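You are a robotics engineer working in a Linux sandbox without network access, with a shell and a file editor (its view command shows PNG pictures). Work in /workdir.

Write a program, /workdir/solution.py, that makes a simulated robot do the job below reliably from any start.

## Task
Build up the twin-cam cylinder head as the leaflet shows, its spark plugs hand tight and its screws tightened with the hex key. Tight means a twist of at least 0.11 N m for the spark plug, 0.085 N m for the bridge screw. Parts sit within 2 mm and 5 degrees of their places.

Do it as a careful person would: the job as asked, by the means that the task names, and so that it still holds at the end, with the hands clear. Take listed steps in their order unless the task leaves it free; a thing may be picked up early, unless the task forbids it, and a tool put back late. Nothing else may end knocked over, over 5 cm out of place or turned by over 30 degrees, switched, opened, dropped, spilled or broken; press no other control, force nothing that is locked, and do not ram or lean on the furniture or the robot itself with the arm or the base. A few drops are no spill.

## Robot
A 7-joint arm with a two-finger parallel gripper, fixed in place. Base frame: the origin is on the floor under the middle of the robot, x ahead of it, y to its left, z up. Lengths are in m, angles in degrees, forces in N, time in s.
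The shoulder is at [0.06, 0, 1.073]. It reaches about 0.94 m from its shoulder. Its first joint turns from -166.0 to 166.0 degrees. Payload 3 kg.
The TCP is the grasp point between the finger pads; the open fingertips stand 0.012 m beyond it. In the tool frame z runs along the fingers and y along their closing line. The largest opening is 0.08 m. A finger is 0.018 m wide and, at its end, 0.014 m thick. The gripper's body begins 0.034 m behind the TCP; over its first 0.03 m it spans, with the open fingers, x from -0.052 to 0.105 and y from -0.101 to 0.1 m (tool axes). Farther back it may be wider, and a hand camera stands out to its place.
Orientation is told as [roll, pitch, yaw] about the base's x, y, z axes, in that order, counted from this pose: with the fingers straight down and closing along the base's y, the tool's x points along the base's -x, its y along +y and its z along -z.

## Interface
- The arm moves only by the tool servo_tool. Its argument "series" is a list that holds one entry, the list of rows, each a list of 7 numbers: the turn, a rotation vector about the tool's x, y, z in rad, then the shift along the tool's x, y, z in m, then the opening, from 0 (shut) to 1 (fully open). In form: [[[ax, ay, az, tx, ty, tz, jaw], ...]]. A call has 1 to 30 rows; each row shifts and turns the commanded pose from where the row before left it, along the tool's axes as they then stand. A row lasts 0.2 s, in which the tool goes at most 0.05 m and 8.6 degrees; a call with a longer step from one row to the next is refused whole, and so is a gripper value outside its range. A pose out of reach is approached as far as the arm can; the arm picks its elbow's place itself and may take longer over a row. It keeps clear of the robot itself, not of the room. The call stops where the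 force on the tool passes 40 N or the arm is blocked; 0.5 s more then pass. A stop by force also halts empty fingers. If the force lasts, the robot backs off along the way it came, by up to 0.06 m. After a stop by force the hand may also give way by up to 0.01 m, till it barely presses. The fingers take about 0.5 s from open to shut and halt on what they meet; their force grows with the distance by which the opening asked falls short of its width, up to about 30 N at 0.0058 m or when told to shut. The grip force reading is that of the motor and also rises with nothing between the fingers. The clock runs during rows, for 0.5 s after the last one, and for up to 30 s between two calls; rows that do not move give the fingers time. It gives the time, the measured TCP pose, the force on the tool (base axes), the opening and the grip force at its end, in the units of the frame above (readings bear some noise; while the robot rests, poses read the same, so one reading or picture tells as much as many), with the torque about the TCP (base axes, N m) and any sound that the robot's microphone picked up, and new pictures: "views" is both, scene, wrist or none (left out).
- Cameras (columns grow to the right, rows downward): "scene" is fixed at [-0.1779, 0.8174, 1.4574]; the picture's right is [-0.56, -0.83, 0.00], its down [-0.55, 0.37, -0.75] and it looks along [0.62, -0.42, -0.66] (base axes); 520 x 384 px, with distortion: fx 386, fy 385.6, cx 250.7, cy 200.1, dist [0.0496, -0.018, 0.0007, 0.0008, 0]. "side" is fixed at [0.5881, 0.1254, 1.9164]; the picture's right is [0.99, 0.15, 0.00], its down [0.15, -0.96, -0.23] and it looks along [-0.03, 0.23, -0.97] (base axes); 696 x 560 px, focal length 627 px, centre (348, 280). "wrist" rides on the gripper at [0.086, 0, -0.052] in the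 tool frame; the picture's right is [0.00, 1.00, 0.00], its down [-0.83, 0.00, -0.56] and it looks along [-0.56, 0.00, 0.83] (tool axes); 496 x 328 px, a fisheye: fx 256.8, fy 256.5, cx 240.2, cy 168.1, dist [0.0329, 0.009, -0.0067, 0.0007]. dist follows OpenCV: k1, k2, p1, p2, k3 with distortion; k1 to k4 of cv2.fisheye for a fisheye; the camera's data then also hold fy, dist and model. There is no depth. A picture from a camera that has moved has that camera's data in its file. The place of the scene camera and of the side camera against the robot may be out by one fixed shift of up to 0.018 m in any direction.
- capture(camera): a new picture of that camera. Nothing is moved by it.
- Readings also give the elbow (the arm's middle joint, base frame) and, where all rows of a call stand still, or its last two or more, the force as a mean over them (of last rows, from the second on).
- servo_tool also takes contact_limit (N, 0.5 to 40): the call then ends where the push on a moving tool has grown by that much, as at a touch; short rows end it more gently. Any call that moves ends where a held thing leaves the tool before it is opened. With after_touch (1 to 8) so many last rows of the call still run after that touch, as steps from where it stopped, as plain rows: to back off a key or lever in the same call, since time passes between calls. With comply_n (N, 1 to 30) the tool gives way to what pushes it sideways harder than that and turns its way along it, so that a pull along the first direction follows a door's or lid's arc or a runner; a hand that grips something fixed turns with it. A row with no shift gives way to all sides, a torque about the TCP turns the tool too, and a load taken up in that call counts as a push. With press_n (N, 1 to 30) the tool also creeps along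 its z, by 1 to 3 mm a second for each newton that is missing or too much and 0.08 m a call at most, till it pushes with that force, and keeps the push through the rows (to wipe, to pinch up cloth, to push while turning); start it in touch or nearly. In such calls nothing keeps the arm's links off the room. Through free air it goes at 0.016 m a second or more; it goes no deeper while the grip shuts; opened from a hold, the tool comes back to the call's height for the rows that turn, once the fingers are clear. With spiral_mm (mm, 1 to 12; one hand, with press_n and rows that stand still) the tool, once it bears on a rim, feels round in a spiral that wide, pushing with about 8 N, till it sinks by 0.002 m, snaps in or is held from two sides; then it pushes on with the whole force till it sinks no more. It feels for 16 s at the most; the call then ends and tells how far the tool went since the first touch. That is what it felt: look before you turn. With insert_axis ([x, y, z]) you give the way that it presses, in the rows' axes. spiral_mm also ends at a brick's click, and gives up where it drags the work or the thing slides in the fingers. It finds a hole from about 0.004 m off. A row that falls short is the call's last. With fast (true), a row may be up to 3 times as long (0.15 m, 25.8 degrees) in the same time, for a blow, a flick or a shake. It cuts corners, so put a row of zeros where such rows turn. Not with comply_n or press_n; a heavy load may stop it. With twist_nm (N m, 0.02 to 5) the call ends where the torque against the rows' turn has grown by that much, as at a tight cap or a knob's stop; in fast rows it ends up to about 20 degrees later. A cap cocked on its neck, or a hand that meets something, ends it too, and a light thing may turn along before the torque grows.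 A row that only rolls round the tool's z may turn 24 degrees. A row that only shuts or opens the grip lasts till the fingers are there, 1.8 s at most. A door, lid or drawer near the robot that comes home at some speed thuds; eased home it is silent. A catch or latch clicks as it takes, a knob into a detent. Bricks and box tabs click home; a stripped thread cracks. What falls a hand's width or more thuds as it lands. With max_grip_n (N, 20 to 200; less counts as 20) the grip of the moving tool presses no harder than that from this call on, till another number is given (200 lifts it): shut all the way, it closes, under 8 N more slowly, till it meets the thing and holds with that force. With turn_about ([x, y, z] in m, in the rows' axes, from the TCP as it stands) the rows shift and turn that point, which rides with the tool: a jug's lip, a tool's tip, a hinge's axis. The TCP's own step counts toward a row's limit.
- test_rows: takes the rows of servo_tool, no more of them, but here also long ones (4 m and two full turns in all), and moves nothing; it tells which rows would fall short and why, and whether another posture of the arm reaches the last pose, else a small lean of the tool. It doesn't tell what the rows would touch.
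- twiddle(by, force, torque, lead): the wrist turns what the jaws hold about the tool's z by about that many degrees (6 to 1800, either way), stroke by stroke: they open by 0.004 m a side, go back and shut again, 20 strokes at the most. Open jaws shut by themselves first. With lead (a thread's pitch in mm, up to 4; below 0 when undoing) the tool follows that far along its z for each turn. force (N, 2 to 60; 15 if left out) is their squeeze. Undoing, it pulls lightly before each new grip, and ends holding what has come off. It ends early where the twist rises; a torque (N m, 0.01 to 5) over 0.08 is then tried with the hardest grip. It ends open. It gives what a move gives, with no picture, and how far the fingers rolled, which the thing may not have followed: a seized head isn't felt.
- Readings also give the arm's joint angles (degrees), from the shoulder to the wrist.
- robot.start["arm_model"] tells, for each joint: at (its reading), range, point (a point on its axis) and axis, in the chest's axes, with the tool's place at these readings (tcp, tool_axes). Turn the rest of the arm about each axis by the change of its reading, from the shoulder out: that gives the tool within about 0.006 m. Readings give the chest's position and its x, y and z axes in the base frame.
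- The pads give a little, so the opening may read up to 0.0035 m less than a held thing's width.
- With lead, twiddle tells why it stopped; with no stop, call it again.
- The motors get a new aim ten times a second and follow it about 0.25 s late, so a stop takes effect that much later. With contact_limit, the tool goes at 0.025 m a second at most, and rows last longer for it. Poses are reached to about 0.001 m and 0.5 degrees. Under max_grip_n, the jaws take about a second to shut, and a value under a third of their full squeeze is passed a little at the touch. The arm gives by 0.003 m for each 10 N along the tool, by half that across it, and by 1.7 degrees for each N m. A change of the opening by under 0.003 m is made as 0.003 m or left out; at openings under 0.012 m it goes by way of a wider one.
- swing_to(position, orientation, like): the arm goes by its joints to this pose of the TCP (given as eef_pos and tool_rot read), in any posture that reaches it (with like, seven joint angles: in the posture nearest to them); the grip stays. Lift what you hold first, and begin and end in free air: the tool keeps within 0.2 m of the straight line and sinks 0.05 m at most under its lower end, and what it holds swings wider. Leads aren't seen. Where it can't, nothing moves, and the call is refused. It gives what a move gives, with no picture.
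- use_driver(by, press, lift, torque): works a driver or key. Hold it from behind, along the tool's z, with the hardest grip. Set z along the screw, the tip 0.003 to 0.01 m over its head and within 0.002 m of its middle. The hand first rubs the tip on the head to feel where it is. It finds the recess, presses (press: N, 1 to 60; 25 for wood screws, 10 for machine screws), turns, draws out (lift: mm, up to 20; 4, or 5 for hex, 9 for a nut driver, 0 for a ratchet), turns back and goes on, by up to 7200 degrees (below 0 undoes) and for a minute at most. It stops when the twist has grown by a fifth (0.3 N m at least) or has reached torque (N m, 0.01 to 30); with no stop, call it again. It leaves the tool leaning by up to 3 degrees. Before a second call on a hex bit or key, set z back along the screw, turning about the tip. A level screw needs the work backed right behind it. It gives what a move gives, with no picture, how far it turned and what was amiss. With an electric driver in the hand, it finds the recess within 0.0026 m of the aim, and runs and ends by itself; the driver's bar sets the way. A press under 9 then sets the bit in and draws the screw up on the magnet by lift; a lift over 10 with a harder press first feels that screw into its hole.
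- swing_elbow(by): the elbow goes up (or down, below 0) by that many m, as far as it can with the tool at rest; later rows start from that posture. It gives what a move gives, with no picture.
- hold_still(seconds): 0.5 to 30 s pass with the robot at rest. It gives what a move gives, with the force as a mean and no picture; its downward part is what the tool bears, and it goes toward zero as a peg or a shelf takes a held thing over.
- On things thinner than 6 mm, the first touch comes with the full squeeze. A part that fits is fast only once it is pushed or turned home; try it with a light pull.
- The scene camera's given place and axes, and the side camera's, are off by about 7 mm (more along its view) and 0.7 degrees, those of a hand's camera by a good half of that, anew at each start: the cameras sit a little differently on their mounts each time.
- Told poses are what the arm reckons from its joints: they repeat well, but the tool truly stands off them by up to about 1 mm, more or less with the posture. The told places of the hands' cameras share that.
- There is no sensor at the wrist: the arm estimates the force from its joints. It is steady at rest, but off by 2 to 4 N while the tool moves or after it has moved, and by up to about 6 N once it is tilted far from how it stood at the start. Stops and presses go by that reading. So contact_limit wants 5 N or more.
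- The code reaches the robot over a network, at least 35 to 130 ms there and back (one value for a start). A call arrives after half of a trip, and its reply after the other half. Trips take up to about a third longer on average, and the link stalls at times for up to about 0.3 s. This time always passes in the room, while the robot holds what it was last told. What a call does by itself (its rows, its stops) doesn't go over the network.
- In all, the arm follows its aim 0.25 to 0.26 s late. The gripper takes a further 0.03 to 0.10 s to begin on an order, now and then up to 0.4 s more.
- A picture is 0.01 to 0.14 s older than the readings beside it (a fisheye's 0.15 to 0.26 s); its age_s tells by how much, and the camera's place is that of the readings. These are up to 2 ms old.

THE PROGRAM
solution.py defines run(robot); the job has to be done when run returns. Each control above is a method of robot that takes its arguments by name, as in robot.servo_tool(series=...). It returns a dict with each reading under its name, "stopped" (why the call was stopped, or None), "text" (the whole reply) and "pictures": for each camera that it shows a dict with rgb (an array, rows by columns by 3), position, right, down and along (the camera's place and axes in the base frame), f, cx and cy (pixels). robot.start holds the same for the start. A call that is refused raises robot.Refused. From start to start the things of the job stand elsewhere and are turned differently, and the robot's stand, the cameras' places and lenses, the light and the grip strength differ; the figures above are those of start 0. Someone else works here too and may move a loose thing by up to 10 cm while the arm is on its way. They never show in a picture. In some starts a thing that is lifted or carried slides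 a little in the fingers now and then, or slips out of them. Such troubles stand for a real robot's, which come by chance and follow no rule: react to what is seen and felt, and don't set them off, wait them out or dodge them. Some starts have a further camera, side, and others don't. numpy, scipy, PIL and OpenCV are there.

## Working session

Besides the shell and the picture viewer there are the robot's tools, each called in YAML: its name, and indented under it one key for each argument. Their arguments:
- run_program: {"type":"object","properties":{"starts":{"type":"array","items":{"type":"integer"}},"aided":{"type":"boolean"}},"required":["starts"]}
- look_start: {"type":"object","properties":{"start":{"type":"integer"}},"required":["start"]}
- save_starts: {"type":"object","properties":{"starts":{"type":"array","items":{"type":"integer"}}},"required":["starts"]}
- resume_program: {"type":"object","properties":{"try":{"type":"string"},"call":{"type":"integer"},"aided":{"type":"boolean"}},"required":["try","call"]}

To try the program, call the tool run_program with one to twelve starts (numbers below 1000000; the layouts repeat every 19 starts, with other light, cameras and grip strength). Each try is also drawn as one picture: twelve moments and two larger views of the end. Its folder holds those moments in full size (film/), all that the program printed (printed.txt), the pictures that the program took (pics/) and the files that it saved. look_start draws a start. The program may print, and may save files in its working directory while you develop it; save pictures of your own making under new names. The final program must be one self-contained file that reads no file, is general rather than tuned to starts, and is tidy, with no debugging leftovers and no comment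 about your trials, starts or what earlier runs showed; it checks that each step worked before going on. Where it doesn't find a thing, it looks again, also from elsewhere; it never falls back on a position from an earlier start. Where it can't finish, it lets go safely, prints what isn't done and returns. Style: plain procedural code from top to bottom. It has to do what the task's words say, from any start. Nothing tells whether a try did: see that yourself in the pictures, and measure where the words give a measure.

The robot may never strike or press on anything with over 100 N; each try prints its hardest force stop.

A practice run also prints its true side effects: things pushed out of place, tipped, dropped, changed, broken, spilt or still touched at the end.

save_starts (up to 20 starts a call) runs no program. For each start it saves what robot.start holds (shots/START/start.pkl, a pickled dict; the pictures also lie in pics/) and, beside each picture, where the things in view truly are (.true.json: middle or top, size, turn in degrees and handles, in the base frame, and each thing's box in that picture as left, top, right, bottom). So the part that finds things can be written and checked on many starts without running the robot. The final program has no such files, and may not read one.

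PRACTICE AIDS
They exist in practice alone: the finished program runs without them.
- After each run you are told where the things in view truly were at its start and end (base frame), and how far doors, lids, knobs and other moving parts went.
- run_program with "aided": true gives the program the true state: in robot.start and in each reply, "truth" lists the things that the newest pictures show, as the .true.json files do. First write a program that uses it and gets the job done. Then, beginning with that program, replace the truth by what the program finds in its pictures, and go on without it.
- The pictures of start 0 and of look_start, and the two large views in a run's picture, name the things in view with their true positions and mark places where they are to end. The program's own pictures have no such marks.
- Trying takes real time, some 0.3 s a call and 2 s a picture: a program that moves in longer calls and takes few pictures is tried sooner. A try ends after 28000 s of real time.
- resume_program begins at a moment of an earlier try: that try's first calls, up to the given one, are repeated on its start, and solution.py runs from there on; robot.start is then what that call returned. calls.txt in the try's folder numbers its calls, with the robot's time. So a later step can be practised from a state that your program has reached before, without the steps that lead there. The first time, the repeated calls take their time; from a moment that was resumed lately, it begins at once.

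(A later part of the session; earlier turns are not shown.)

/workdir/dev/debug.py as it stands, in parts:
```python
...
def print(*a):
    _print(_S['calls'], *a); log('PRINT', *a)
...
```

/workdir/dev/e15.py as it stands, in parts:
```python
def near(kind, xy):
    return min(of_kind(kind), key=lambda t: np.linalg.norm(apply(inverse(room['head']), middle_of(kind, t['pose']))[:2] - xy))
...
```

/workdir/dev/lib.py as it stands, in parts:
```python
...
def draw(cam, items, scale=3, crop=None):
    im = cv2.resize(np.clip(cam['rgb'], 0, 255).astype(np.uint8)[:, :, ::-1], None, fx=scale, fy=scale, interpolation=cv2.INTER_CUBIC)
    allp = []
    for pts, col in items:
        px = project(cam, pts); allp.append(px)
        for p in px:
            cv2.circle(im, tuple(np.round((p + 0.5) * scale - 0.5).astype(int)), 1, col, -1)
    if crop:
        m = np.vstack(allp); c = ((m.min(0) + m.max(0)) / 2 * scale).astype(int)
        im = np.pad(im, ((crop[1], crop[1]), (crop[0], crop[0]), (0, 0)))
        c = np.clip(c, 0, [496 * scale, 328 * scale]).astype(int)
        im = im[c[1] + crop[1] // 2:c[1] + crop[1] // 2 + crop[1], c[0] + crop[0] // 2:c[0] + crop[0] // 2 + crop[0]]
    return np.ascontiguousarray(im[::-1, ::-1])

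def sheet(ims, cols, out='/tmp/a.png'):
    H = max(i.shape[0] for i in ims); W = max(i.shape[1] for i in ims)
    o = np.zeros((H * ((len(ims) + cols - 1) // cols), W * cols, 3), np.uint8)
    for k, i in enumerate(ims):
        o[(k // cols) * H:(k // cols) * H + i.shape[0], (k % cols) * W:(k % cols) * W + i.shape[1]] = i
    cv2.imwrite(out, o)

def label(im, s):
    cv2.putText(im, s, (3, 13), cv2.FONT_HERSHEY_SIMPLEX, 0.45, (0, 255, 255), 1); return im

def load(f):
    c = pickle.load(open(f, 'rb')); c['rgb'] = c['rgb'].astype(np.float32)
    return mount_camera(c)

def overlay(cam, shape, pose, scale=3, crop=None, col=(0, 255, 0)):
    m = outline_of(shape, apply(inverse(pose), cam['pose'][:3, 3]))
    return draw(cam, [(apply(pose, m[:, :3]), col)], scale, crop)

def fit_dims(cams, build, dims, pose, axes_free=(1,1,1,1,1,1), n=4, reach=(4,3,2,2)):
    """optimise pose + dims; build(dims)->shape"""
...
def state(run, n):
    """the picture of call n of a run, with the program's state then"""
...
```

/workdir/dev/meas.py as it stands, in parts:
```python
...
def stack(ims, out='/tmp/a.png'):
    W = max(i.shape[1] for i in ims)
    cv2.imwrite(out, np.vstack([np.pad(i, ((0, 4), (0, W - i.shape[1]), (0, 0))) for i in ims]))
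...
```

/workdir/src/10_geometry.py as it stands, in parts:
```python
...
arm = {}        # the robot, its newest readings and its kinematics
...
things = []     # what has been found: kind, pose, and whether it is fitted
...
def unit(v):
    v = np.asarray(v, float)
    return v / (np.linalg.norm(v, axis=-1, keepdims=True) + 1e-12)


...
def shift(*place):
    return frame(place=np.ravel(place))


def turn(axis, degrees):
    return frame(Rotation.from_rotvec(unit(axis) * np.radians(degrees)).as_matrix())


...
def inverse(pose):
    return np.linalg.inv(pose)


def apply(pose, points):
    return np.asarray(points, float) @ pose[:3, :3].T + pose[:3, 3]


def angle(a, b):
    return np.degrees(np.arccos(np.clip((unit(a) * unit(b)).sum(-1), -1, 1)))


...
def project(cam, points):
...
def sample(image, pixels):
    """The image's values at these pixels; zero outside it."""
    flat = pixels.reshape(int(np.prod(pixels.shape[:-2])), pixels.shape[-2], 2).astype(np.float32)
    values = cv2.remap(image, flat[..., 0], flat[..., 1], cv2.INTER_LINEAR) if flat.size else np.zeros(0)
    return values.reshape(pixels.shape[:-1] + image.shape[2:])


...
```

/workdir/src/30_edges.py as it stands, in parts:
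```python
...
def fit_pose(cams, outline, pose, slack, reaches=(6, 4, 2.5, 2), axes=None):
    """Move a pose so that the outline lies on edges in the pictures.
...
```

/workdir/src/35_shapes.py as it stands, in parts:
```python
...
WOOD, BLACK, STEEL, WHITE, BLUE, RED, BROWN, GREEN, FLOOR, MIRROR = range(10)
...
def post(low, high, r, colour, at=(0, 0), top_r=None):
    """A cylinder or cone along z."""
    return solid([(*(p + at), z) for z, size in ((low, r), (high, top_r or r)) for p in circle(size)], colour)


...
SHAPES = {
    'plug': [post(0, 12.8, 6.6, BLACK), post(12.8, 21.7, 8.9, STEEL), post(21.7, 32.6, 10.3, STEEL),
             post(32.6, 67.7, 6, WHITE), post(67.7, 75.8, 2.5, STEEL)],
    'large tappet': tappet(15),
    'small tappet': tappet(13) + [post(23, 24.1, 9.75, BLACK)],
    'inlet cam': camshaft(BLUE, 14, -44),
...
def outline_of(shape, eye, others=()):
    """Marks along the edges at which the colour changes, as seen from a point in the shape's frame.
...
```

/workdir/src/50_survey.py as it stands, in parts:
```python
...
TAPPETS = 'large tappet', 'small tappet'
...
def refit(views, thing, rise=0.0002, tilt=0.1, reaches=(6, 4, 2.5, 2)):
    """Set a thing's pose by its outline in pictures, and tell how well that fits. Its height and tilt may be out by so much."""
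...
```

```bash
cd /workdir; for r in 14 20 29; do ls -la --time-style=full-iso runs/026_start$r/c0*.pkl | awk '{print $7}' | sed -n '1p;$p' | tr '\n' ' '; ls runs/026_start$r/pics | wc -l; done; dev/lg 026_start20 640 730 | head -70; du -sh runs; df -h /workdir | tail -1
```

```text
22:36:30.460497516 22:48:55.360314900 212
22:36:31.269422561 23:12:52.096383585 268
22:36:29.375264599 23:12:17.277336137 294
 642 1776 gauge -> 0.0007036 cam642 held-nominal [ 1.4 -0.1 -1.3]
 648 1838 * use_driver <-88.7 -65.8 156.2|0.02 0 -1> turned: 593.0
 649 1895 * use_driver <-87.7 -64.4 154.0|0.01 -0.01 -1> turned: 929.0
 650 1938 * use_driver <-88.1 -64.2 145.2|0.01 0 -1> turned: 682.0 | stopped: the twist has grown
 651 1942 tighten_screw -> True 
 651 1942 tighten_screw screw<-88.0 64.0 20.7|0 0 1>
 651 1942 hold_key screw<-88.0 64.0 20.7|0 0 1>
 653 1946 gauge -> 0.0004008 cam653 held-nominal [ 1.5 -0. -1.5]
 659 2018 * use_driver <-88.3 62.6 154.8|0 -0.01 -1> turned: 844.0
 660 2064 * use_driver <-88.7 63.4 152.3|0 -0.01 -1> turned: 737.0
 661 2104 * use_driver <-87.9 63.1 145.0|0 0.01 -1> turned: 632.0 | stopped: the twist has grown
 662 2107 tighten_screw -> True 
 662 2107 tighten_screw screw<88.0 -64.0 20.7|0 0 1>
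 662 2107 hold_key screw<88.0 -64.0 20.7|0 0 1>
 664 2110 gauge -> 0.0004913 cam664 held-nominal [ 1.6 -0.1 -2.3]
 667 2164 * use_driver <88.5 -62.7 153.9|0.01 0 -1> turned: 0.0 | stopped: the bit has found no recess
 668 2167 tighten_screw -> False 
 668 2167 tighten_screw screw<88.0 -64.0 20.7|0 0 1>
 668 2167 hold_key screw<88.0 -64.0 20.7|0 0 1>
 670 2172 gauge -> 0.0001842 cam670 held-nominal [ 1.5 -0.1 -2.4]
 676 2229 * use_driver <87.9 -63.6 154.5|0.01 -0.02 -1> turned: 441.0
 677 2278 * use_driver <89.3 -64.4 151.4|0 -0.01 -1> turned: 847.0
 678 2321 * use_driver <88.6 -64.9 144.2|0.01 0.01 -1> turned: 653.0 | stopped: the twist has grown
 679 2324 tighten_screw -> True 
 679 2324 tighten_screw screw<88.0 64.0 20.7|0 0 1>
 679 2324 hold_key screw<88.0 64.0 20.7|0 0 1>
 682 2328 gauge -> 0.0008884 cam682 held-nominal [ 1.7 -0.1 -1.2]
 688 2398 * use_driver <88.6 64.3 155.1|-0.01 -0.01 -1> turned: 844.0
 689 2446 * use_driver <88.1 63.1 152.5|0 -0.01 -1> turned: 726.0
 690 2492 * use_driver <88.0 63.9 145.0|0.01 0 -1> turned: 630.0 | stopped: the twist has grown
 691 2495 tighten_screw -> True 
 691 2495 return_key
 691 2495 put_aside ..
 691 2495 stand_key <207.5 -178.5 28.5|0 0 -1>
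 691 2495 insert <207.5 -178.5 28.5|0 0 -1> 0.011 block<301.9 -189.8 -82.4|0 0 1>
 693 2500 refit -> 0.9602 block<302.5 -189.3 -82.2|0 0 1> [cam693] 
 693 2500 gauge -> 0.0006299 cam693 held-nominal [ 1.8 -0.1 -2.1]
 698 2508 lower -> 0.00166 <207.5 -176.3 28.3|0 0.01 -1> off [-0.1 -0.2 1.7]
 706 2527 refit -> 0.771 key<207.4 -176.0 28.1|0 0 1> [cam702 cam704 cam706] 
 706 2527 best_pick -> {cost=2.37 thing=key<207.4 -176.0 28.1|0 0 1> number=20 tool=<206.7 -176.3 31.0|0.24 0.10 -0.97> way=} 
 706 2527 approach key<207.4 -176.0 28.1|0 0 1> <206.7 -176.3 31.0|0.24 0.10 -0.97> 0.08 
 708 2534 refit -> 0.772 key<207.2 -176.5 28.4|0 0 1> [cam708] 
 711 2539 lower -> 0.0004113 <206.3 -177.6 31.7|0.24 0.10 -0.97> off [-0.8 -0.4 0.4]
 712 2540 grasp -> None grip(use 1 w 74) n20 open 74.0
 713 2542 stand_key <353.4 41.4 32.9|0.07 0.25 -0.97>
 713 2542 insert <353.4 41.4 32.9|0.07 0.25 -0.97> 0.03 stand<353.6 42.2 -81.6|0 0 1>
 715 2546 refit -> 0.9804 stand<352.7 42.2 -81.4|0 0 1> [cam715] 
 715 2546 gauge -> 0.0005617 cam715 held-nominal [-2.4 -0.1 1.7]
 719 2553 lower -> 0.0007494 <352.0 38.2 34.9|0.07 0.26 -0.96> off [-0.2 -0.7 0.7]
 727 2575 refit -> 0.7996 key<352.3 41.7 30.7|0 0.01 1> [cam723 cam725 cam727] 
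 727 2575 wind_up
 728 2579 PRINT end t=2579 cpu=144
984M	runs
/dev/vda        252G  2.5G   79G   4% /
```

```bash
cd /workdir; awk '$1>=566 && $1<=583' runs/026_start29/all.txt | cut -c1-260;  awk '$1>=637 && $1<=644' runs/026_start29/all.txt | cut -c1-260; grep -c . runs/026_start29/all.txt; grep "gauge" runs/026_start29/log.txt | tail -12 | cut -c1-200
```

```text
566 servo_tool 1999.9 <88.5 -11.7 166.1|-0.00 -0.00 -1.00> rot [ 0.2  0.1 -0.2] F [ 1.2  0.  -0.1] T [0.08, 0.11, -0.06] open 16.9 g 39.0 J [ -9  25  -8  96   4  59 -19] {} 7 
567 servo_tool 2000.9 <88.4 -11.7 166.1|-0.00 -0.00 -1.00> rot [ 0.1  0.1 -0.2] F [1.2 0.  0. ] T [0.07, 0.1, -0.06] open 16.9 g 38.7 J [ -9  25  -8  96   4  59 -19] {'views': 'wrist'} 2 
568 servo_tool 2003.4 <89.0 62.4 164.0|-0.00 0.00 -1.00> rot [ 0.   0.  30.1] F [ 0.5  0.6 -0.2] T [0.0, 0.25, -0.06] open 16.9 g 39.2 J [-13  39  -3  74   2  67 -46] {} 7 
569 servo_tool 2004.5 <89.3 62.6 155.0|-0.00 0.00 -1.00> rot [ 0.   0.  30.6] F [0.  0.  0.8] T [0.04, 0.03, 0.11] open 16.9 g 39.1 J [-13  40  -3  74   2  66 -46] {} 3 
570 servo_tool 2005.9 <89.5 62.1 154.3|0.00 0.00 -1.00> rot [-0.1  0.  30.1] F [ 0.4  0.3 -0.1] T [-0.14, -0.03, -0.06] open 16.9 g 39.2 J [-13  40  -3  75   2  66 -46] {} 4 
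571 use_driver 2066.9 <87.0 63.2 152.0|-0.02 0.00 -1.00> rot [  -0.3    1.4 -105.3] F [ 0.6 -1.5  0.7] T [0.16, -0.03, -0.13] open 16.9 g 39.2 J [  0  42 -21  74  17  68  82] {'by': 3600, 'press': 10, 'lift': 5, 'torque': 0.25}  turned: 847.0
572 use_driver 2114.1 <87.8 63.4 149.7|-0.03 0.00 -1.00> rot [  -0.2    1.6 -107.3] F [ 0.5 -0.2  1.1] T [-0.04, -0.03, -0.2] open 16.9 g 38.6 J [ -1  42 -21  74  16  67  84] {'by': 3600, 'press': 10, 'lift': 5, 'torque': 0.25}  turned: 858.0
573 servo_tool 2114.8 <84.6 63.7 149.6|0.00 0.00 -1.00> rot [   0.1   -0.1 -107.4] F [ 0.8 -0.2  1.2] T [-0.01, 0.04, -0.04] open 16.9 g 39.0 J [  0  42 -21  74  15  66  85] {} 1 
574 use_driver 2159.7 <88.2 63.3 142.0|0.02 0.02 -1.00> rot [ -0.7   1.6 103. ] F [ 0.6 -1.4  1.9] T [-0.04, 0.09, -0.3] open 16.9 g 39.0 J [ -24   40   12   77  -10   63 -113] {'by': 3600, 'press': 10, 'lift': 5, 'torque': 0.25}  turned: 489.0 | stopped: the 
575 servo_tool 2162.3 <87.0 63.0 160.0|0.02 0.02 -1.00> rot [ -0.8   1.6 104.5] F [ 0.7 -0.9  1.3] T [0.13, 0.06, -0.14] open 16.9 g 38.9 J [ -24   39   13   76  -10   65 -114] {} 10 
576 servo_tool 2166.8 <181.9 -144.9 64.3|0.02 -0.01 -1.00> rot [ 0.   1.3 60.2] F [0.6 0.7 0.4] T [-0.04, -0.05, -0.02] open 16.9 g 39.3 J [-32  20   3 121  -4  39 -86] {} 11 
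577 servo_tool 2167.7 <182.4 -145.8 64.1|0.01 -0.00 -1.00> rot [-0.2  0.8 60.2] F [0.7 1.  0.3] T [0.0, 0.05, 0.05] open 16.9 g 38.5 J [-32  20   3 121  -3  38 -87] {'views': 'wrist'} 2 
578 servo_tool 2169.5 <179.9 -145.6 41.6|0.03 -0.01 -1.00> rot [-0.2  2.  60.1] F [-0.5  0.6  1.9] T [-0.03, 0.01, -0.11] open 16.9 g 38.3 J [-31  23   2 122  -5  36 -85] {} 4 
579 servo_tool 2170.9 <180.9 -146.6 41.1|0.02 -0.01 -1.00> rot [-0.2  1.4 60.2] F [-0.7  0.9  1.6] T [-0.04, -0.02, 0.03] open 16.9 g 39.0 J [-32  23   3 122  -4  36 -86] {} 4 
580 servo_tool 2173.2 <180.9 -146.5 25.4|0.02 -0.01 -1.00> rot [-0.1  1.4 60.7] F [-0.1  0.8  4. ] T [-0.07, 0.03, 0.08] open 16.9 g 38.9 J [-32  24   3 122  -5  34 -86] {'contact_limit': 6} 9 
581 servo_tool 2174.6 <181.1 -146.5 24.3|0.02 -0.02 -1.00> rot [ 0.3  1.3 60.7] F [0.2 0.7 1.8] T [0.03, -0.04, -0.07] open 23.9 g 0.0 J [-32  25   3 121  -4  34 -86] {} 3 
582 servo_tool 2175.7 <180.7 -146.5 64.3|0.02 -0.02 -1.00> rot [ 0.3  1.3 60.7] F [-0.8  0.1  1.8] T [-0.05, -0.14, -0.31] open 23.9 g 0.0 J [-32  20   3 121  -4  39 -87] {} 3 
583 servo_tool 2179.7 <187.5 -139.3 119.4|-0.16 -0.30 -0.94> rot [ -0.3  20.  -29.4] F [0.3 0.  1.2] T [0.04, -0.02, -0.14] open 23.9 g 0.0 J [-21  26 -10  99   4  75  -3] {} 16 
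637 servo_tool 2325.1 <359.1 11.1 87.1|0.10 0.04 -0.99> rot [  0.2   6.1 115.1] F [-0.4 -0.6  2.2] T [0.02, 0.0, -0.01] open 16.9 g 39.2 J [ -40   58   12   53  -14   64 -144] {'views': 'wrist'} 2 
638 servo_tool 2326.8 <356.5 10.7 65.1|0.01 -0.01 -1.00> rot [  0.9   0.4 115.6] F [-1.3 -1.2  1.2] T [0.17, -0.11, -0.03] open 16.9 g 39.2 J [ -39   68   12   37  -13   75 -147] {} 4 
639 servo_tool 2328.4 <356.3 10.4 58.0|0.01 -0.01 -1.00> rot [  0.9   0.4 115.6] F [-0.9 -1.1  1.5] T [0.1, -0.13, -0.01] open 16.9 g 38.8 J [ -39   69   12   38  -13   75 -147] {'contact_limit': 6} 14 stopped in row 5: force changed by as much as was asked; t
640 servo_tool 2329.5 <356.3 10.3 58.0|0.01 -0.01 -1.00> rot [  0.9   0.4 115.6] F [-1.  -0.8  1.5] T [0.03, -0.14, 0.02] open 16.9 g 39.1 J [ -39   69   12   38  -13   74 -147] {'contact_limit': 6} 12 stopped in row 3: force changed by as much as was asked; t
641 servo_tool 2341.8 <353.1 8.8 16.5|-0.01 -0.02 -1.00> rot [  0.7  -0.8 115.6] F [-0.1  0.1  2. ] T [0.01, 0.0, -0.06] open 16.9 g 39.1 J [ -39   72   12   37  -12   72 -147] {'press_n': 10, 'insert_axis': [-0.006981260294819965, -0.015706934535577647, 0.999
642 servo_tool 2343.2 <353.7 9.3 16.7|-0.01 -0.02 -1.00> rot [  0.7  -0.7 115.6] F [-0.2 -0.2  1.7] T [-0.07, -0.03, -0.01] open 23.9 g 0.0 J [ -39   73   12   35  -12   73 -147] {} 3 
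643 servo_tool 2344.3 <352.1 8.4 55.3|-0.01 -0.02 -1.00> rot [  0.7  -0.7 115.6] F [-1.  -0.8  0.1] T [0.05, -0.12, -0.13] open 23.9 g 0.0 J [ -39   68   12   40  -12   74 -147] {} 3 
644 servo_tool 2347.1 <330.8 -23.3 101.2|0.33 0.47 -0.82> rot [  0.1  35.2 145.3] F [-2.  -1.4  0.7] T [-0.03, -0.21, 0.13] open 23.9 g 0.1 J [ -46   38   11  101  -27    8 -159] {} 10 
723
 455  1208      gauge -> 0 cam455 TRUE-me [-0.2  0.  -0.3] tilt 1 me 0.2 held-nominal [ 0.5  0.  -0.6]
 490  1285      gauge -> 0 cam490 TRUE-me [ 0.6 -0.3 -1.3] tilt 0 me 0.2 held-nominal [-0.9  0.   0.2]
 506  1319            gauge -> 0.0005524 cam506  held-nominal [-0.5  0.  -0.5]
 528  1363      gauge -> 0.001003 cam528  held-nominal [-0.6 -0.  -1.5]
 542  1612      gauge -> 0.0006873 cam542  held-nominal [-0.7 -0.1 -2.2]
 556  1839      gauge -> 0.0007985 cam556  held-nominal [-0.5 -0.  -3.3]
 567  2001      gauge -> 0.0004582 cam567  held-nominal [-0.5  0.  -3.9]
 577  2168            gauge -> 0.0008159 cam577  held-nominal [ 0.1 -0.1 -5.1]
 604  2236        gauge -> 0.002735 cam604  held-nominal [ 1.2 -0.1 -0.6]
 615  2266        gauge -> 0 cam615  held-nominal [ 1.2 -0.1 -0.6]
 626  2296        gauge -> 0.003071 cam626  held-nominal [ 3.9  0.2 -1.6]
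 637  2325        gauge -> 0.003769 cam637  held-nominal [ 5.2  0.3 -1.1]
```

```bash
cd /workdir/dev; export OMP_NUM_THREADS=1 OPENBLAS_NUM_THREADS=1; cat > v2.py <<'EOF'
# v2.py RUN n n n : pictures with overlays of known things and the load
from lib import *
import os
ims=[]
S=float(os.environ.get('S',1.5)); C=os.environ.get('C')
for n in map(int,sys.argv[2:]):
    cam=state(sys.argv[1],n); items=[]
    for t in things:
        held = arm['load'] is not None and t is arm['load']
        P=cam['tool']@arm['held'] if held else t['pose']
        if t['kind']=='head' or os.environ.get('RAW'): continue
        if angle(P[:3,3]-cam['pose'][:3,3],cam['pose'][:3,2])<60:
            m=outline_of(SHAPES[t['kind']],apply(inverse(P),cam['pose'][:3,3]))[::2]
            if len(m): items.append((apply(P,m[:,:3]),(255,0,255) if held else (0,255,0)))
    im=draw(cam,items,S)
    if C:
        x0,y0,x1,y1=[int(int(v)*S) for v in C.split(',')]; im=im[y0:y1,x0:x1].copy()
    ims.append(label(im,str(n)))
sheet(ims,int(os.environ.get('N',2)))
EOF
S=3 C=130,30,370,230 N=3 python3 v2.py 026_start29 577 596 604 615 626 637; sed -i 's/        cv2.circle(im, tuple(np.round((p + 0.5) \* scale - 0.5).astype(int)), 1, col, -1)/        cv2.circle(im, tuple(np.round((p + 0.5) * scale - 0.5).astype(int)), 0 if scale < 3 else 1, col, -1)/' lib.py
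```

```text
(no output)
```

View /tmp/a.png

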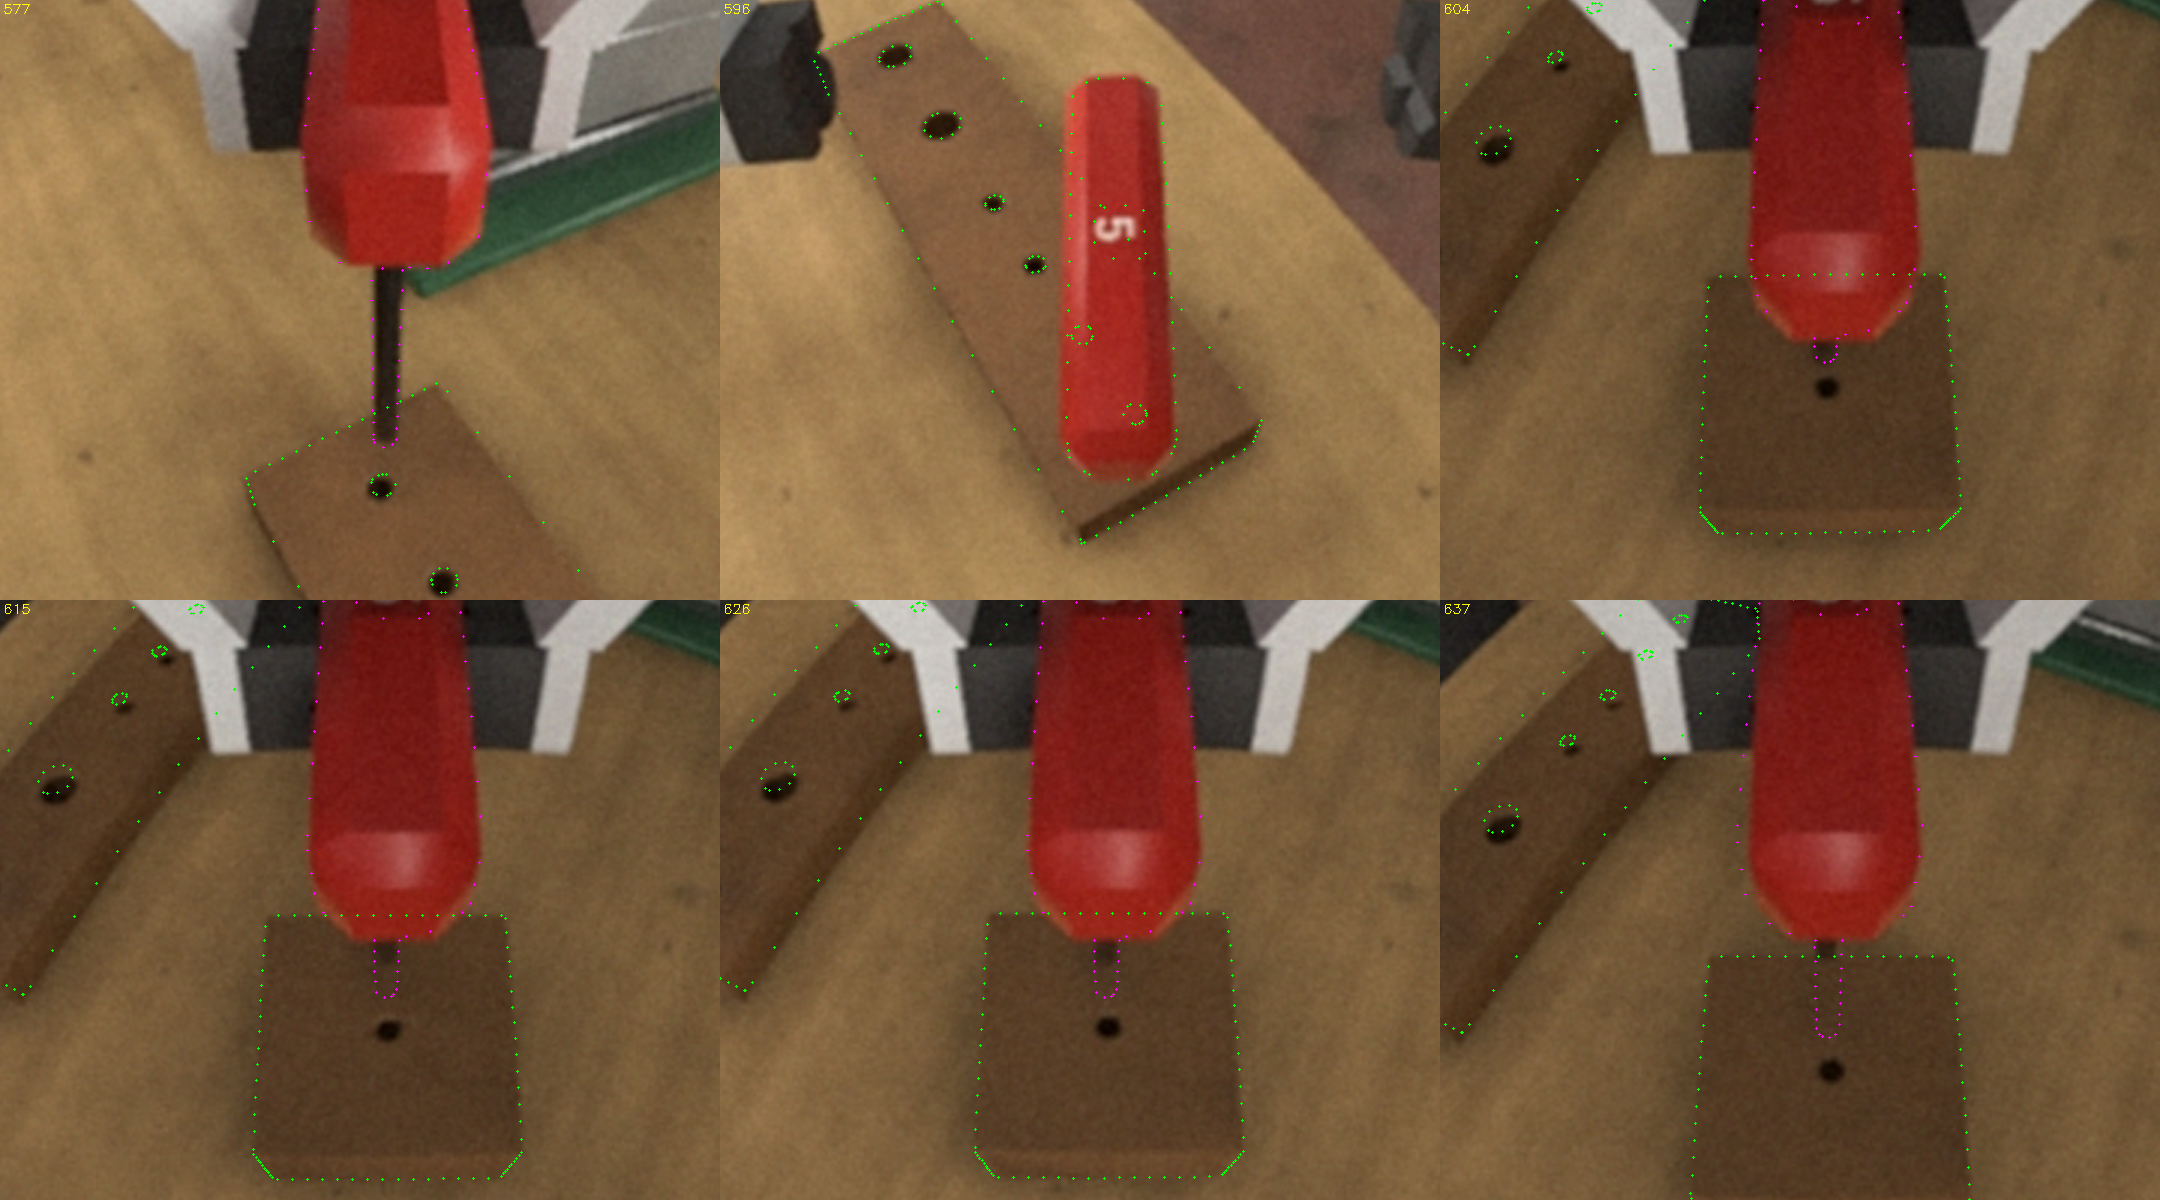

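```bash
cd /workdir/dev; export OMP_NUM_THREADS=1 OPENBLAS_NUM_THREADS=1; cat > near.py <<'EOF'
# near.py RUN from to x y z [n]: crops of the pictures closest to a base-frame point
from lib import *
import os
run=sys.argv[1]; a,b=map(int,sys.argv[2:4]); P=np.array(list(map(float,sys.argv[4:7]))); N=int(sys.argv[7]) if len(sys.argv)>7 else 6
d=glob.glob('/workdir/runs/%s*'%run)[0]; L=[]
for f in sorted(glob.glob(d+'/c[0-9]*.pkl')):
    n=int(f[-8:-4])
    if a<=n<=b:
        cam=state(run,n)
        if angle(P-cam['pose'][:3,3],cam['pose'][:3,2])<55 and sample(cam['clear'],project(cam,P[None,None]))[0,0]>0.9: L.append((np.linalg.norm(P-cam['pose'][:3,3]),n,cam))
W=int(os.environ.get('W',400))
sheet([label(draw(c,[(P[None],(0,255,0))],float(os.environ.get('S',1.2))/dist,(W,W)),'%d %.2f'%(n,dist)) for dist,n,c in sorted(L,key=lambda t:t[:2])[:N]],4)
EOF
python3 near.py 026_start14 298 420 0.526 0.448 0.753 8; ../dev/lg 026_start14 95 115 | cut -c1-150
```

```text
 95 347 refit -> 0.5152 plug<-41.6 0.2 -11.7|0.01 -0.01 1> [cam95] TRUE-me [-0.4 -0.1 0.2] tilt 0 me 0.4
 95 347 sits -> True 
 95 347 tighten_plug -> True 
 95 347 forget plug<-41.6 0.2 -11.7|0.01 -0.01 1>
 95 347 install plug <42.0 0.0 -12.0|0 0 1> 0.006 0.006
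 95 347 best_pick -> {cost=inf} 
 95 347 best_pick -> {cost=10.29 thing=plug<87.9 -211.1 -71.4|0.01 1 0> number=72 tool=<88.3 -152.1 -65.4|0 0 -1> way=} 
 95 347 approach plug<87.9 -211.1 -71.4|0.01 1 0> <88.3 -152.1 -65.4|0 0 -1> 0.019 
 97 355 refit -> 0.6333 plug<88.6 -211.3 -71.3|0.01 1 0> [cam97] TRUE-me [ 0.1 0.1 -0.3] tilt 90 me 90.0
 100 360 lower -> 0.0005628 <89.1 -152.2 -64.7|-0.01 0 -1> off [ 0.1 -0.1 0.6]
 101 362 grasp -> None grip(use 1 w 12) n72 open 10.9
 103 365 * servo_tool <102.7 -85.9 56.1|-0.01 -0.01 -1> stopped in row 6: the held thing left the tool; the commanded pose is now the measured one
 103 365 PRINT Trying again: the plug has slipped out of the fingers
 103 365 recover
 104 366 find_again plug<94.8 -144.5 50.1|0.13 0.99 -0.01>
 104 366 forget plug<94.8 -144.5 50.1|0.13 0.99 -0.01>
 104 366 look_round [0.453 0.2 0.871]
 111 388 refit -> 0.7899 plug<133.5 -135.0 -71.5|0 1 0> [cam106 cam111] TRUE-me [ 0.5 -0.2 -0.2] tilt 90 me 90.0
 111 388 refit -> 0.7782 plug<133.6 -135.0 -71.9|0 1 0> [cam106 cam111] TRUE-me [ 0.4 -0.3 0.2] tilt 90 me 90.0
 111 388 FOUND plug<133.6 -135.0 -71.9|0 1 0> TRUE-me [ 0.4 -0.3 0.2] tilt 90 me 90.0
 111 388 best_pick -> {cost=inf} 
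 111 388 best_pick -> {cost=18.83 thing=plug<133.6 -135.0 -71.9|0 1 0> number=259 tool=<137.3 -97.0 -66.2|-0.12 0 -0.99> way=} 
 111 388 approach plug<133.6 -135.0 -71.9|0 1 0> <137.3 -97.0 -66.2|-0.12 0 -0.99> 0.08 
 113 395 refit -> 0.7591 plug<133.7 -135.6 -71.7|0 1 0> [cam113] TRUE-me [0.2 0.3 0.1] tilt 90 me 90.0
```

View /tmp/a.png

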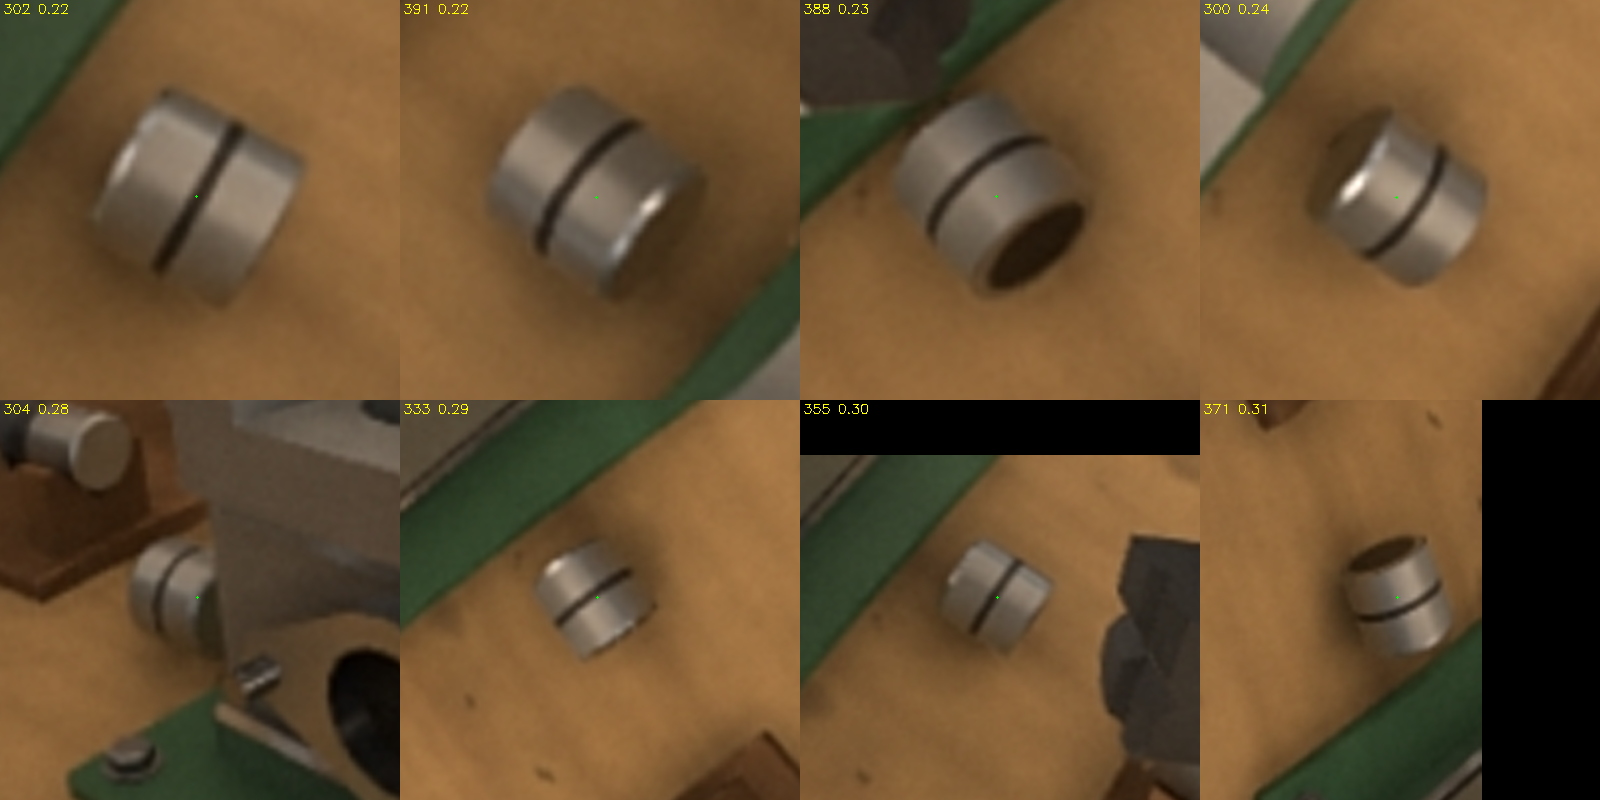

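```bash
cd /workdir/dev; export OMP_NUM_THREADS=1 OPENBLAS_NUM_THREADS=1; cat > t31.py <<'EOF'
from lib import *
cam=state('026_start14',302)
print([t for t in cam['truth'] if t['name']=='small tappet' and t.get('tilt',0)>20])
# upright tappets seen aslant: profile along the height on the side facing the camera
rows=[];ims=[]
for run in ('026_start14','026_start20'):
  for f in sorted(glob.glob('/workdir/runs/%s/c0*.pkl'%run))[30:75]:
    n=int(f[-8:-4]); cam=state(run,n)
    for t in things:
        if t['kind'] in TAPPETS and not t['fitted'] and t is not arm['load']:
            p=t['pose'][:3,3]; v=cam['pose'][:3,3]-p; r=0.015 if t['kind'][0]=='l' else 0.013
            if np.linalg.norm(v)<0.2 and angle(v,Z)>35 and angle(-v,cam['pose'][:3,2])<40:
                if refit([cam],t)<0.6: continue
                p=t['pose'][:3,3]; zs=np.arange(0,0.024,0.0005); u=unit(v*[1,1,0])
                pts=p+r*u+zs[:,None]*Z; px=project(cam,pts[None])
                if sample(cam['clear'],px).min()<0.9: continue
                g=sample(cam['rgb'],px)[0].mean(1); i=g[10:-6].argmin()+10
                print(run,n,t['kind'],round(np.linalg.norm(v),2),round(angle(v,Z)),'groove',zs[i]*1000,g[i-5:i+6].round())
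                ims.append(label(draw(cam,[((p+0.012*Z)[None],(0,255,0))],6,(300,300)),t['kind']))
sheet(ims[:15],5)
EOF
python3 t31.py
```

```text
[{'name': 'small tappet', 'centre': [0.526, 0.448, 0.753], 'size': [0.026, 0.026, 0.024], 'yaw': 3.0, 'tilt': 90, 'foot_top_z': [0.739, 0.768]}]
026_start14 181 small tappet 0.18 36 groove 13.000000000000002 [67. 57. 47. 40. 36. 36. 45. 56. 65. 72. 75.]
026_start14 205 small tappet 0.18 38 groove 12.5 [70. 67. 62. 48. 32. 29. 30. 40. 52. 62. 68.]
026_start14 227 large tappet 0.14 43 groove 13.000000000000002 [63. 58. 46. 34. 25. 24. 34. 46. 59. 66. 66.]
026_start14 227 small tappet 0.15 49 groove 12.5 [58. 58. 52. 40. 26. 20. 21. 27. 45. 57. 60.]
026_start14 269 small tappet 0.13 48 groove 12.5 [65. 67. 64. 50. 24. 21. 22. 27. 38. 56. 67.]
026_start20 119 large tappet 0.19 40 groove 12.5 [74. 70. 63. 50. 39. 31. 39. 49. 61. 70. 75.]
026_start20 216 small tappet 0.18 44 groove 12.5 [63. 61. 52. 42. 33. 29. 30. 39. 50. 58. 63.]
026_start20 236 small tappet 0.19 43 groove 12.0 [75. 73. 66. 57. 44. 35. 41. 49. 63. 76. 79.]
026_start20 288 small tappet 0.14 36 groove 12.0 [76. 72. 65. 49. 39. 30. 36. 43. 54. 67. 78.]
```

View /tmp/a.png

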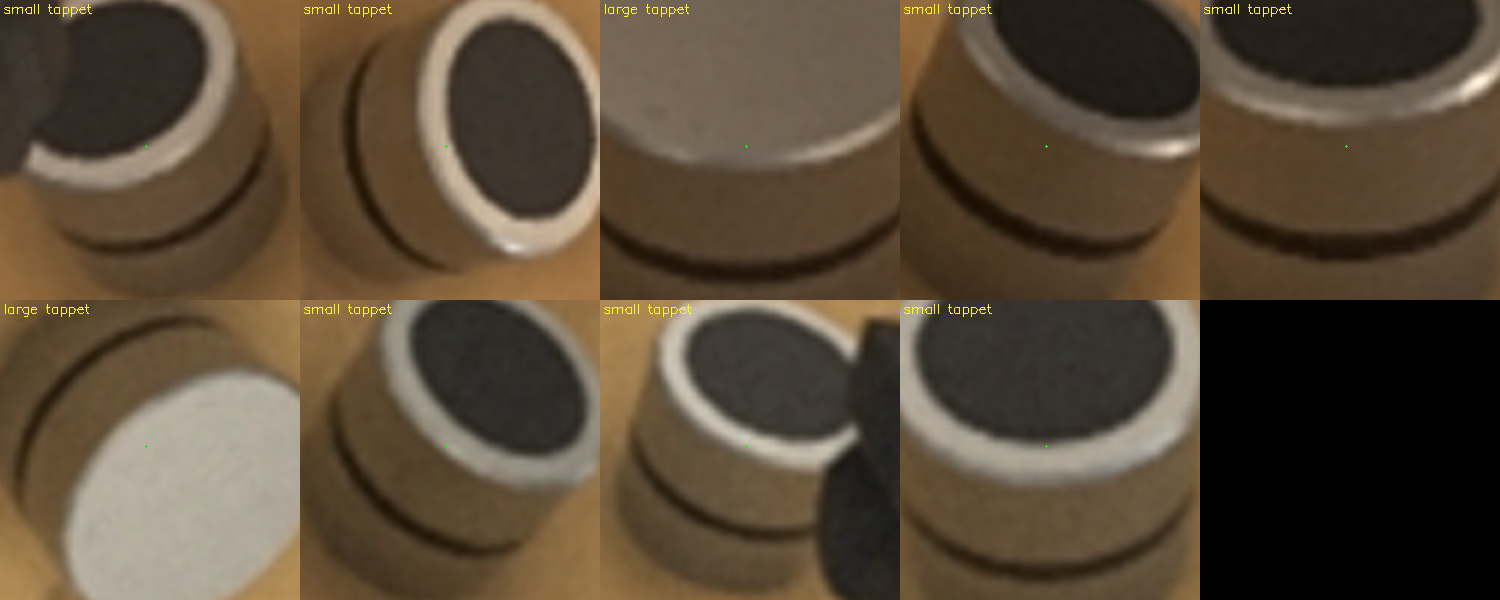

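```bash
cd /workdir/dev; export OMP_NUM_THREADS=1 OPENBLAS_NUM_THREADS=1; cat > t32.py <<'EOF'
from lib import *
cams=[state('026_start14',n) for n in (300,302,388,391,333,355)]
def build(d):
    c,t,g,w,r=d
    return [post(0,c,r,STEEL,top_r=r) if 0 else post(0,c,r-c,STEEL,top_r=r),post(c,g-w,r,STEEL),post(g-w,g+w,r+0.02,BLACK),post(g+w,24-t,r,STEEL),post(24-t,24,r,STEEL,top_r=r-t),post(23,24.1,9.75,BLACK)]
best=[]
for yaw in range(0,360,15):
    P=shift(0.526,0.448,0.753)@turn(Z,yaw)@turn(Y,90)@shift(0,0,-0.012)
    sh=build([1.5,0.5,12.7,1,13])
    p,s=fit_pose(cams,lambda e:outline_of(sh,e),P,(0.003,0.003,0.0003,0.2,0.2,8))
    best.append((s,yaw,p))
print([(round(s,2),y) for s,y,p in best])
P=max(best,key=lambda t:t[0])[2]
P,d,e=fit_dims(cams,build,[1.5,0.5,12.7,1,13],P)
print(d,e)
ims=[]
for c in cams[:4]:
    ims.append(overlay(c,build(d),P,10,(480,480)))
for c in cams[:4]:
    ims.append(draw(c,[(apply(P,[[0,0,0.012]]),(0,255,0))],10,(480,480)))
sheet(ims,4)
EOF
python3 t32.py
```

```text
[(np.float64(0.28), 0), (np.float64(0.27), 15), (np.float64(0.21), 30), (np.float64(0.21), 45), (np.float64(0.79), 60), (np.float64(0.78), 75), (np.float64(0.78), 90), (np.float64(0.79), 105), (np.float64(0.79), 120), (np.float64(0.18), 135), (np.float64(0.17), 150), (np.float64(0.21), 165), (np.float64(0.24), 180), (np.float64(0.24), 195), (np.float64(0.18), 210), (np.float64(0.23), 225), (np.float64(0.71), 240), (np.float64(0.72), 255), (np.float64(0.72), 270), (np.float64(0.72), 285), (np.float64(0.72), 300), (np.float64(0.54), 315), (np.float64(0.22), 330), (np.float64(0.28), 345)]
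[ 0.77999625  1.13392992 12.32843457  1.26928466 12.48270079] 0.26554101904785404
```

View /tmp/a.png

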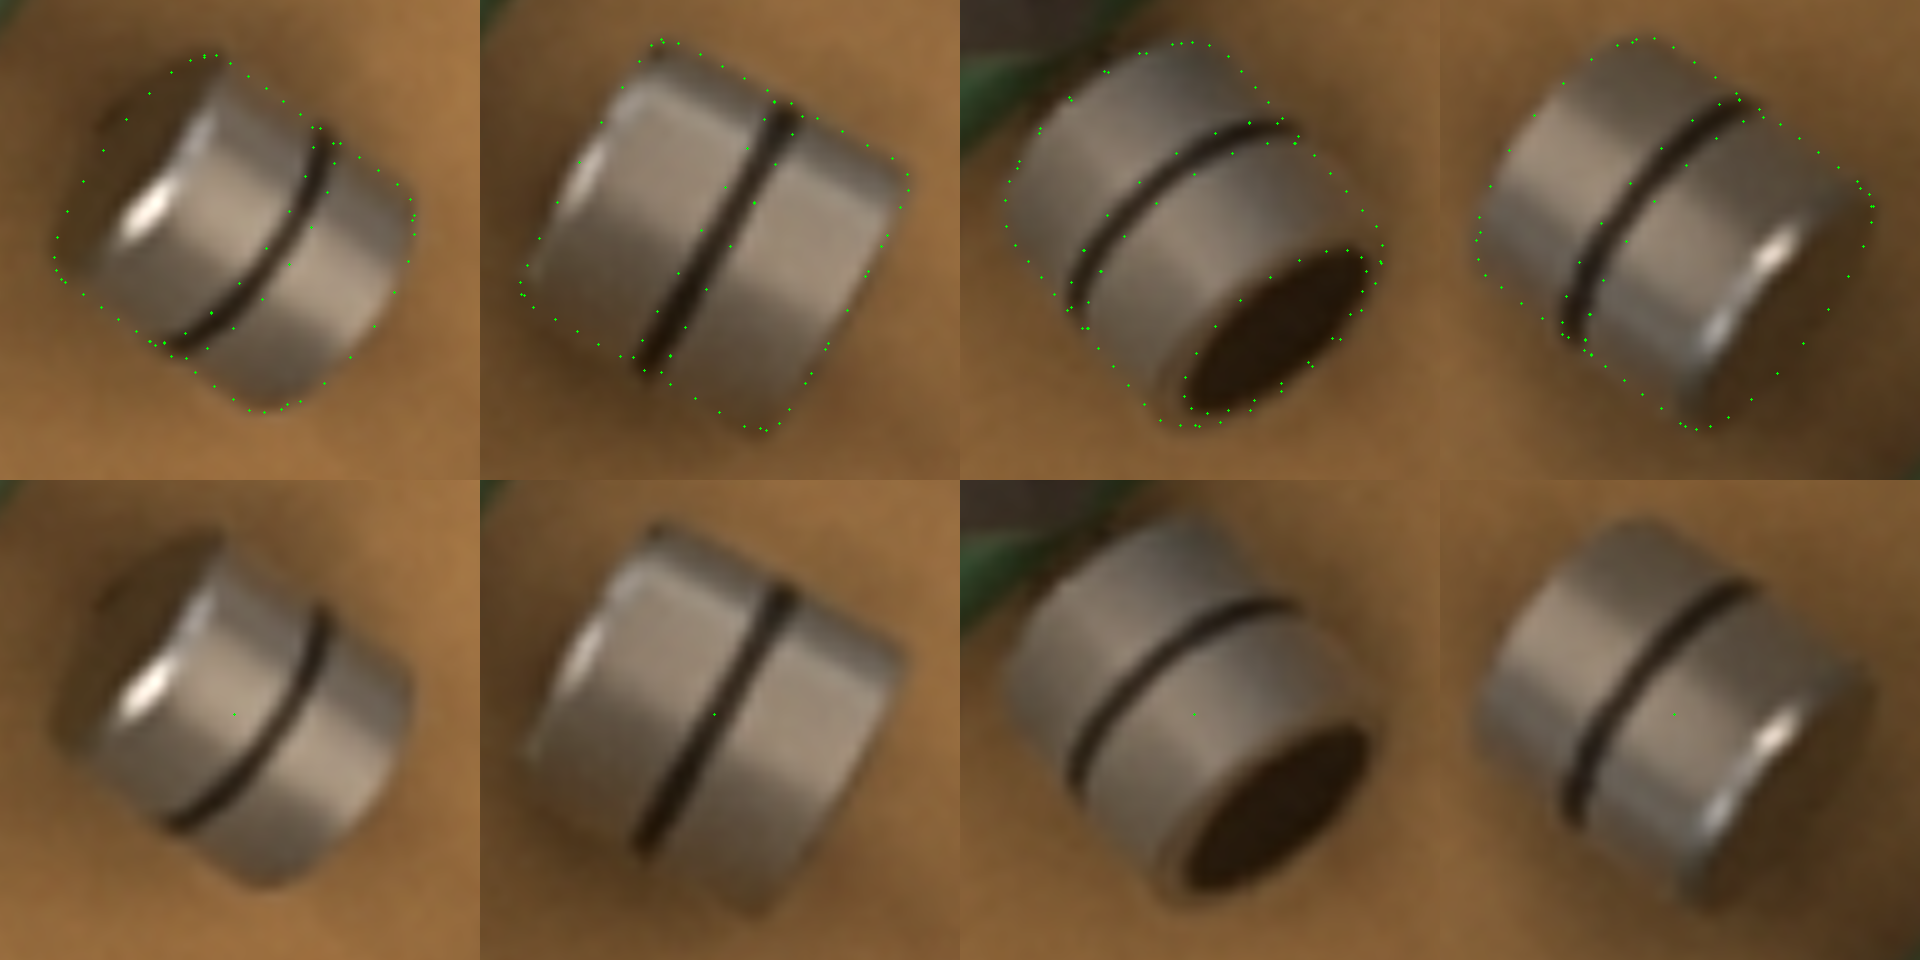

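```bash
cd /workdir/dev; export OMP_NUM_THREADS=1 OPENBLAS_NUM_THREADS=1; cat > t33.py <<'EOF'
from lib import *
L=[]
for run in ('026_start14','026_start20','026_start29'):
  for f in sorted(glob.glob('/workdir/runs/%s/c0*.pkl'%run))[8:]:
    n=int(f[-8:-4]); c,(a,r,T),_=pickle.load(open(f,'rb'))
    for t in T:
        if t['kind']=='bridge' and not t['fitted'] and t is not a['load']:
            v=apply(inverse(t['pose']),c['pose'][:3,3]); w=t['pose'][:3,3]-c['pose'][:3,3]
            if angle(w,c['pose'][:3,2])<32: L.append((abs(unit(v)[0])/np.linalg.norm(v),run,n,t['pose']))
L.sort(key=lambda t:-t[0]); ims=[]
for s,run,n,P in L[:6]:
    cam=state(run,n); t=dict(kind='bridge',pose=P); things[:]=[]; refit([cam],t); P=t['pose']
    sx=np.sign(apply(inverse(P),cam['pose'][:3,3])[0])
    y,z=np.meshgrid(np.arange(-0.08,0.08,0.0001),np.arange(0.024,-0.006,-0.0001))
    im=np.clip(sample(cam['rgb'],project(cam,apply(P,np.stack([0*y+sx*0.009,y,z],-1))))*1.6,0,255).astype(np.uint8)[:,:,::-1].copy()
    for k in range(-70,71,10): cv2.line(im,(800+k*10,240),(800+k*10,250),(0,255,0))
    ims.append(label(im,'%s %d'%(run,n)))
sheet(ims[:4],1)
EOF
python3 t33.py
```

```text
(no output)
```

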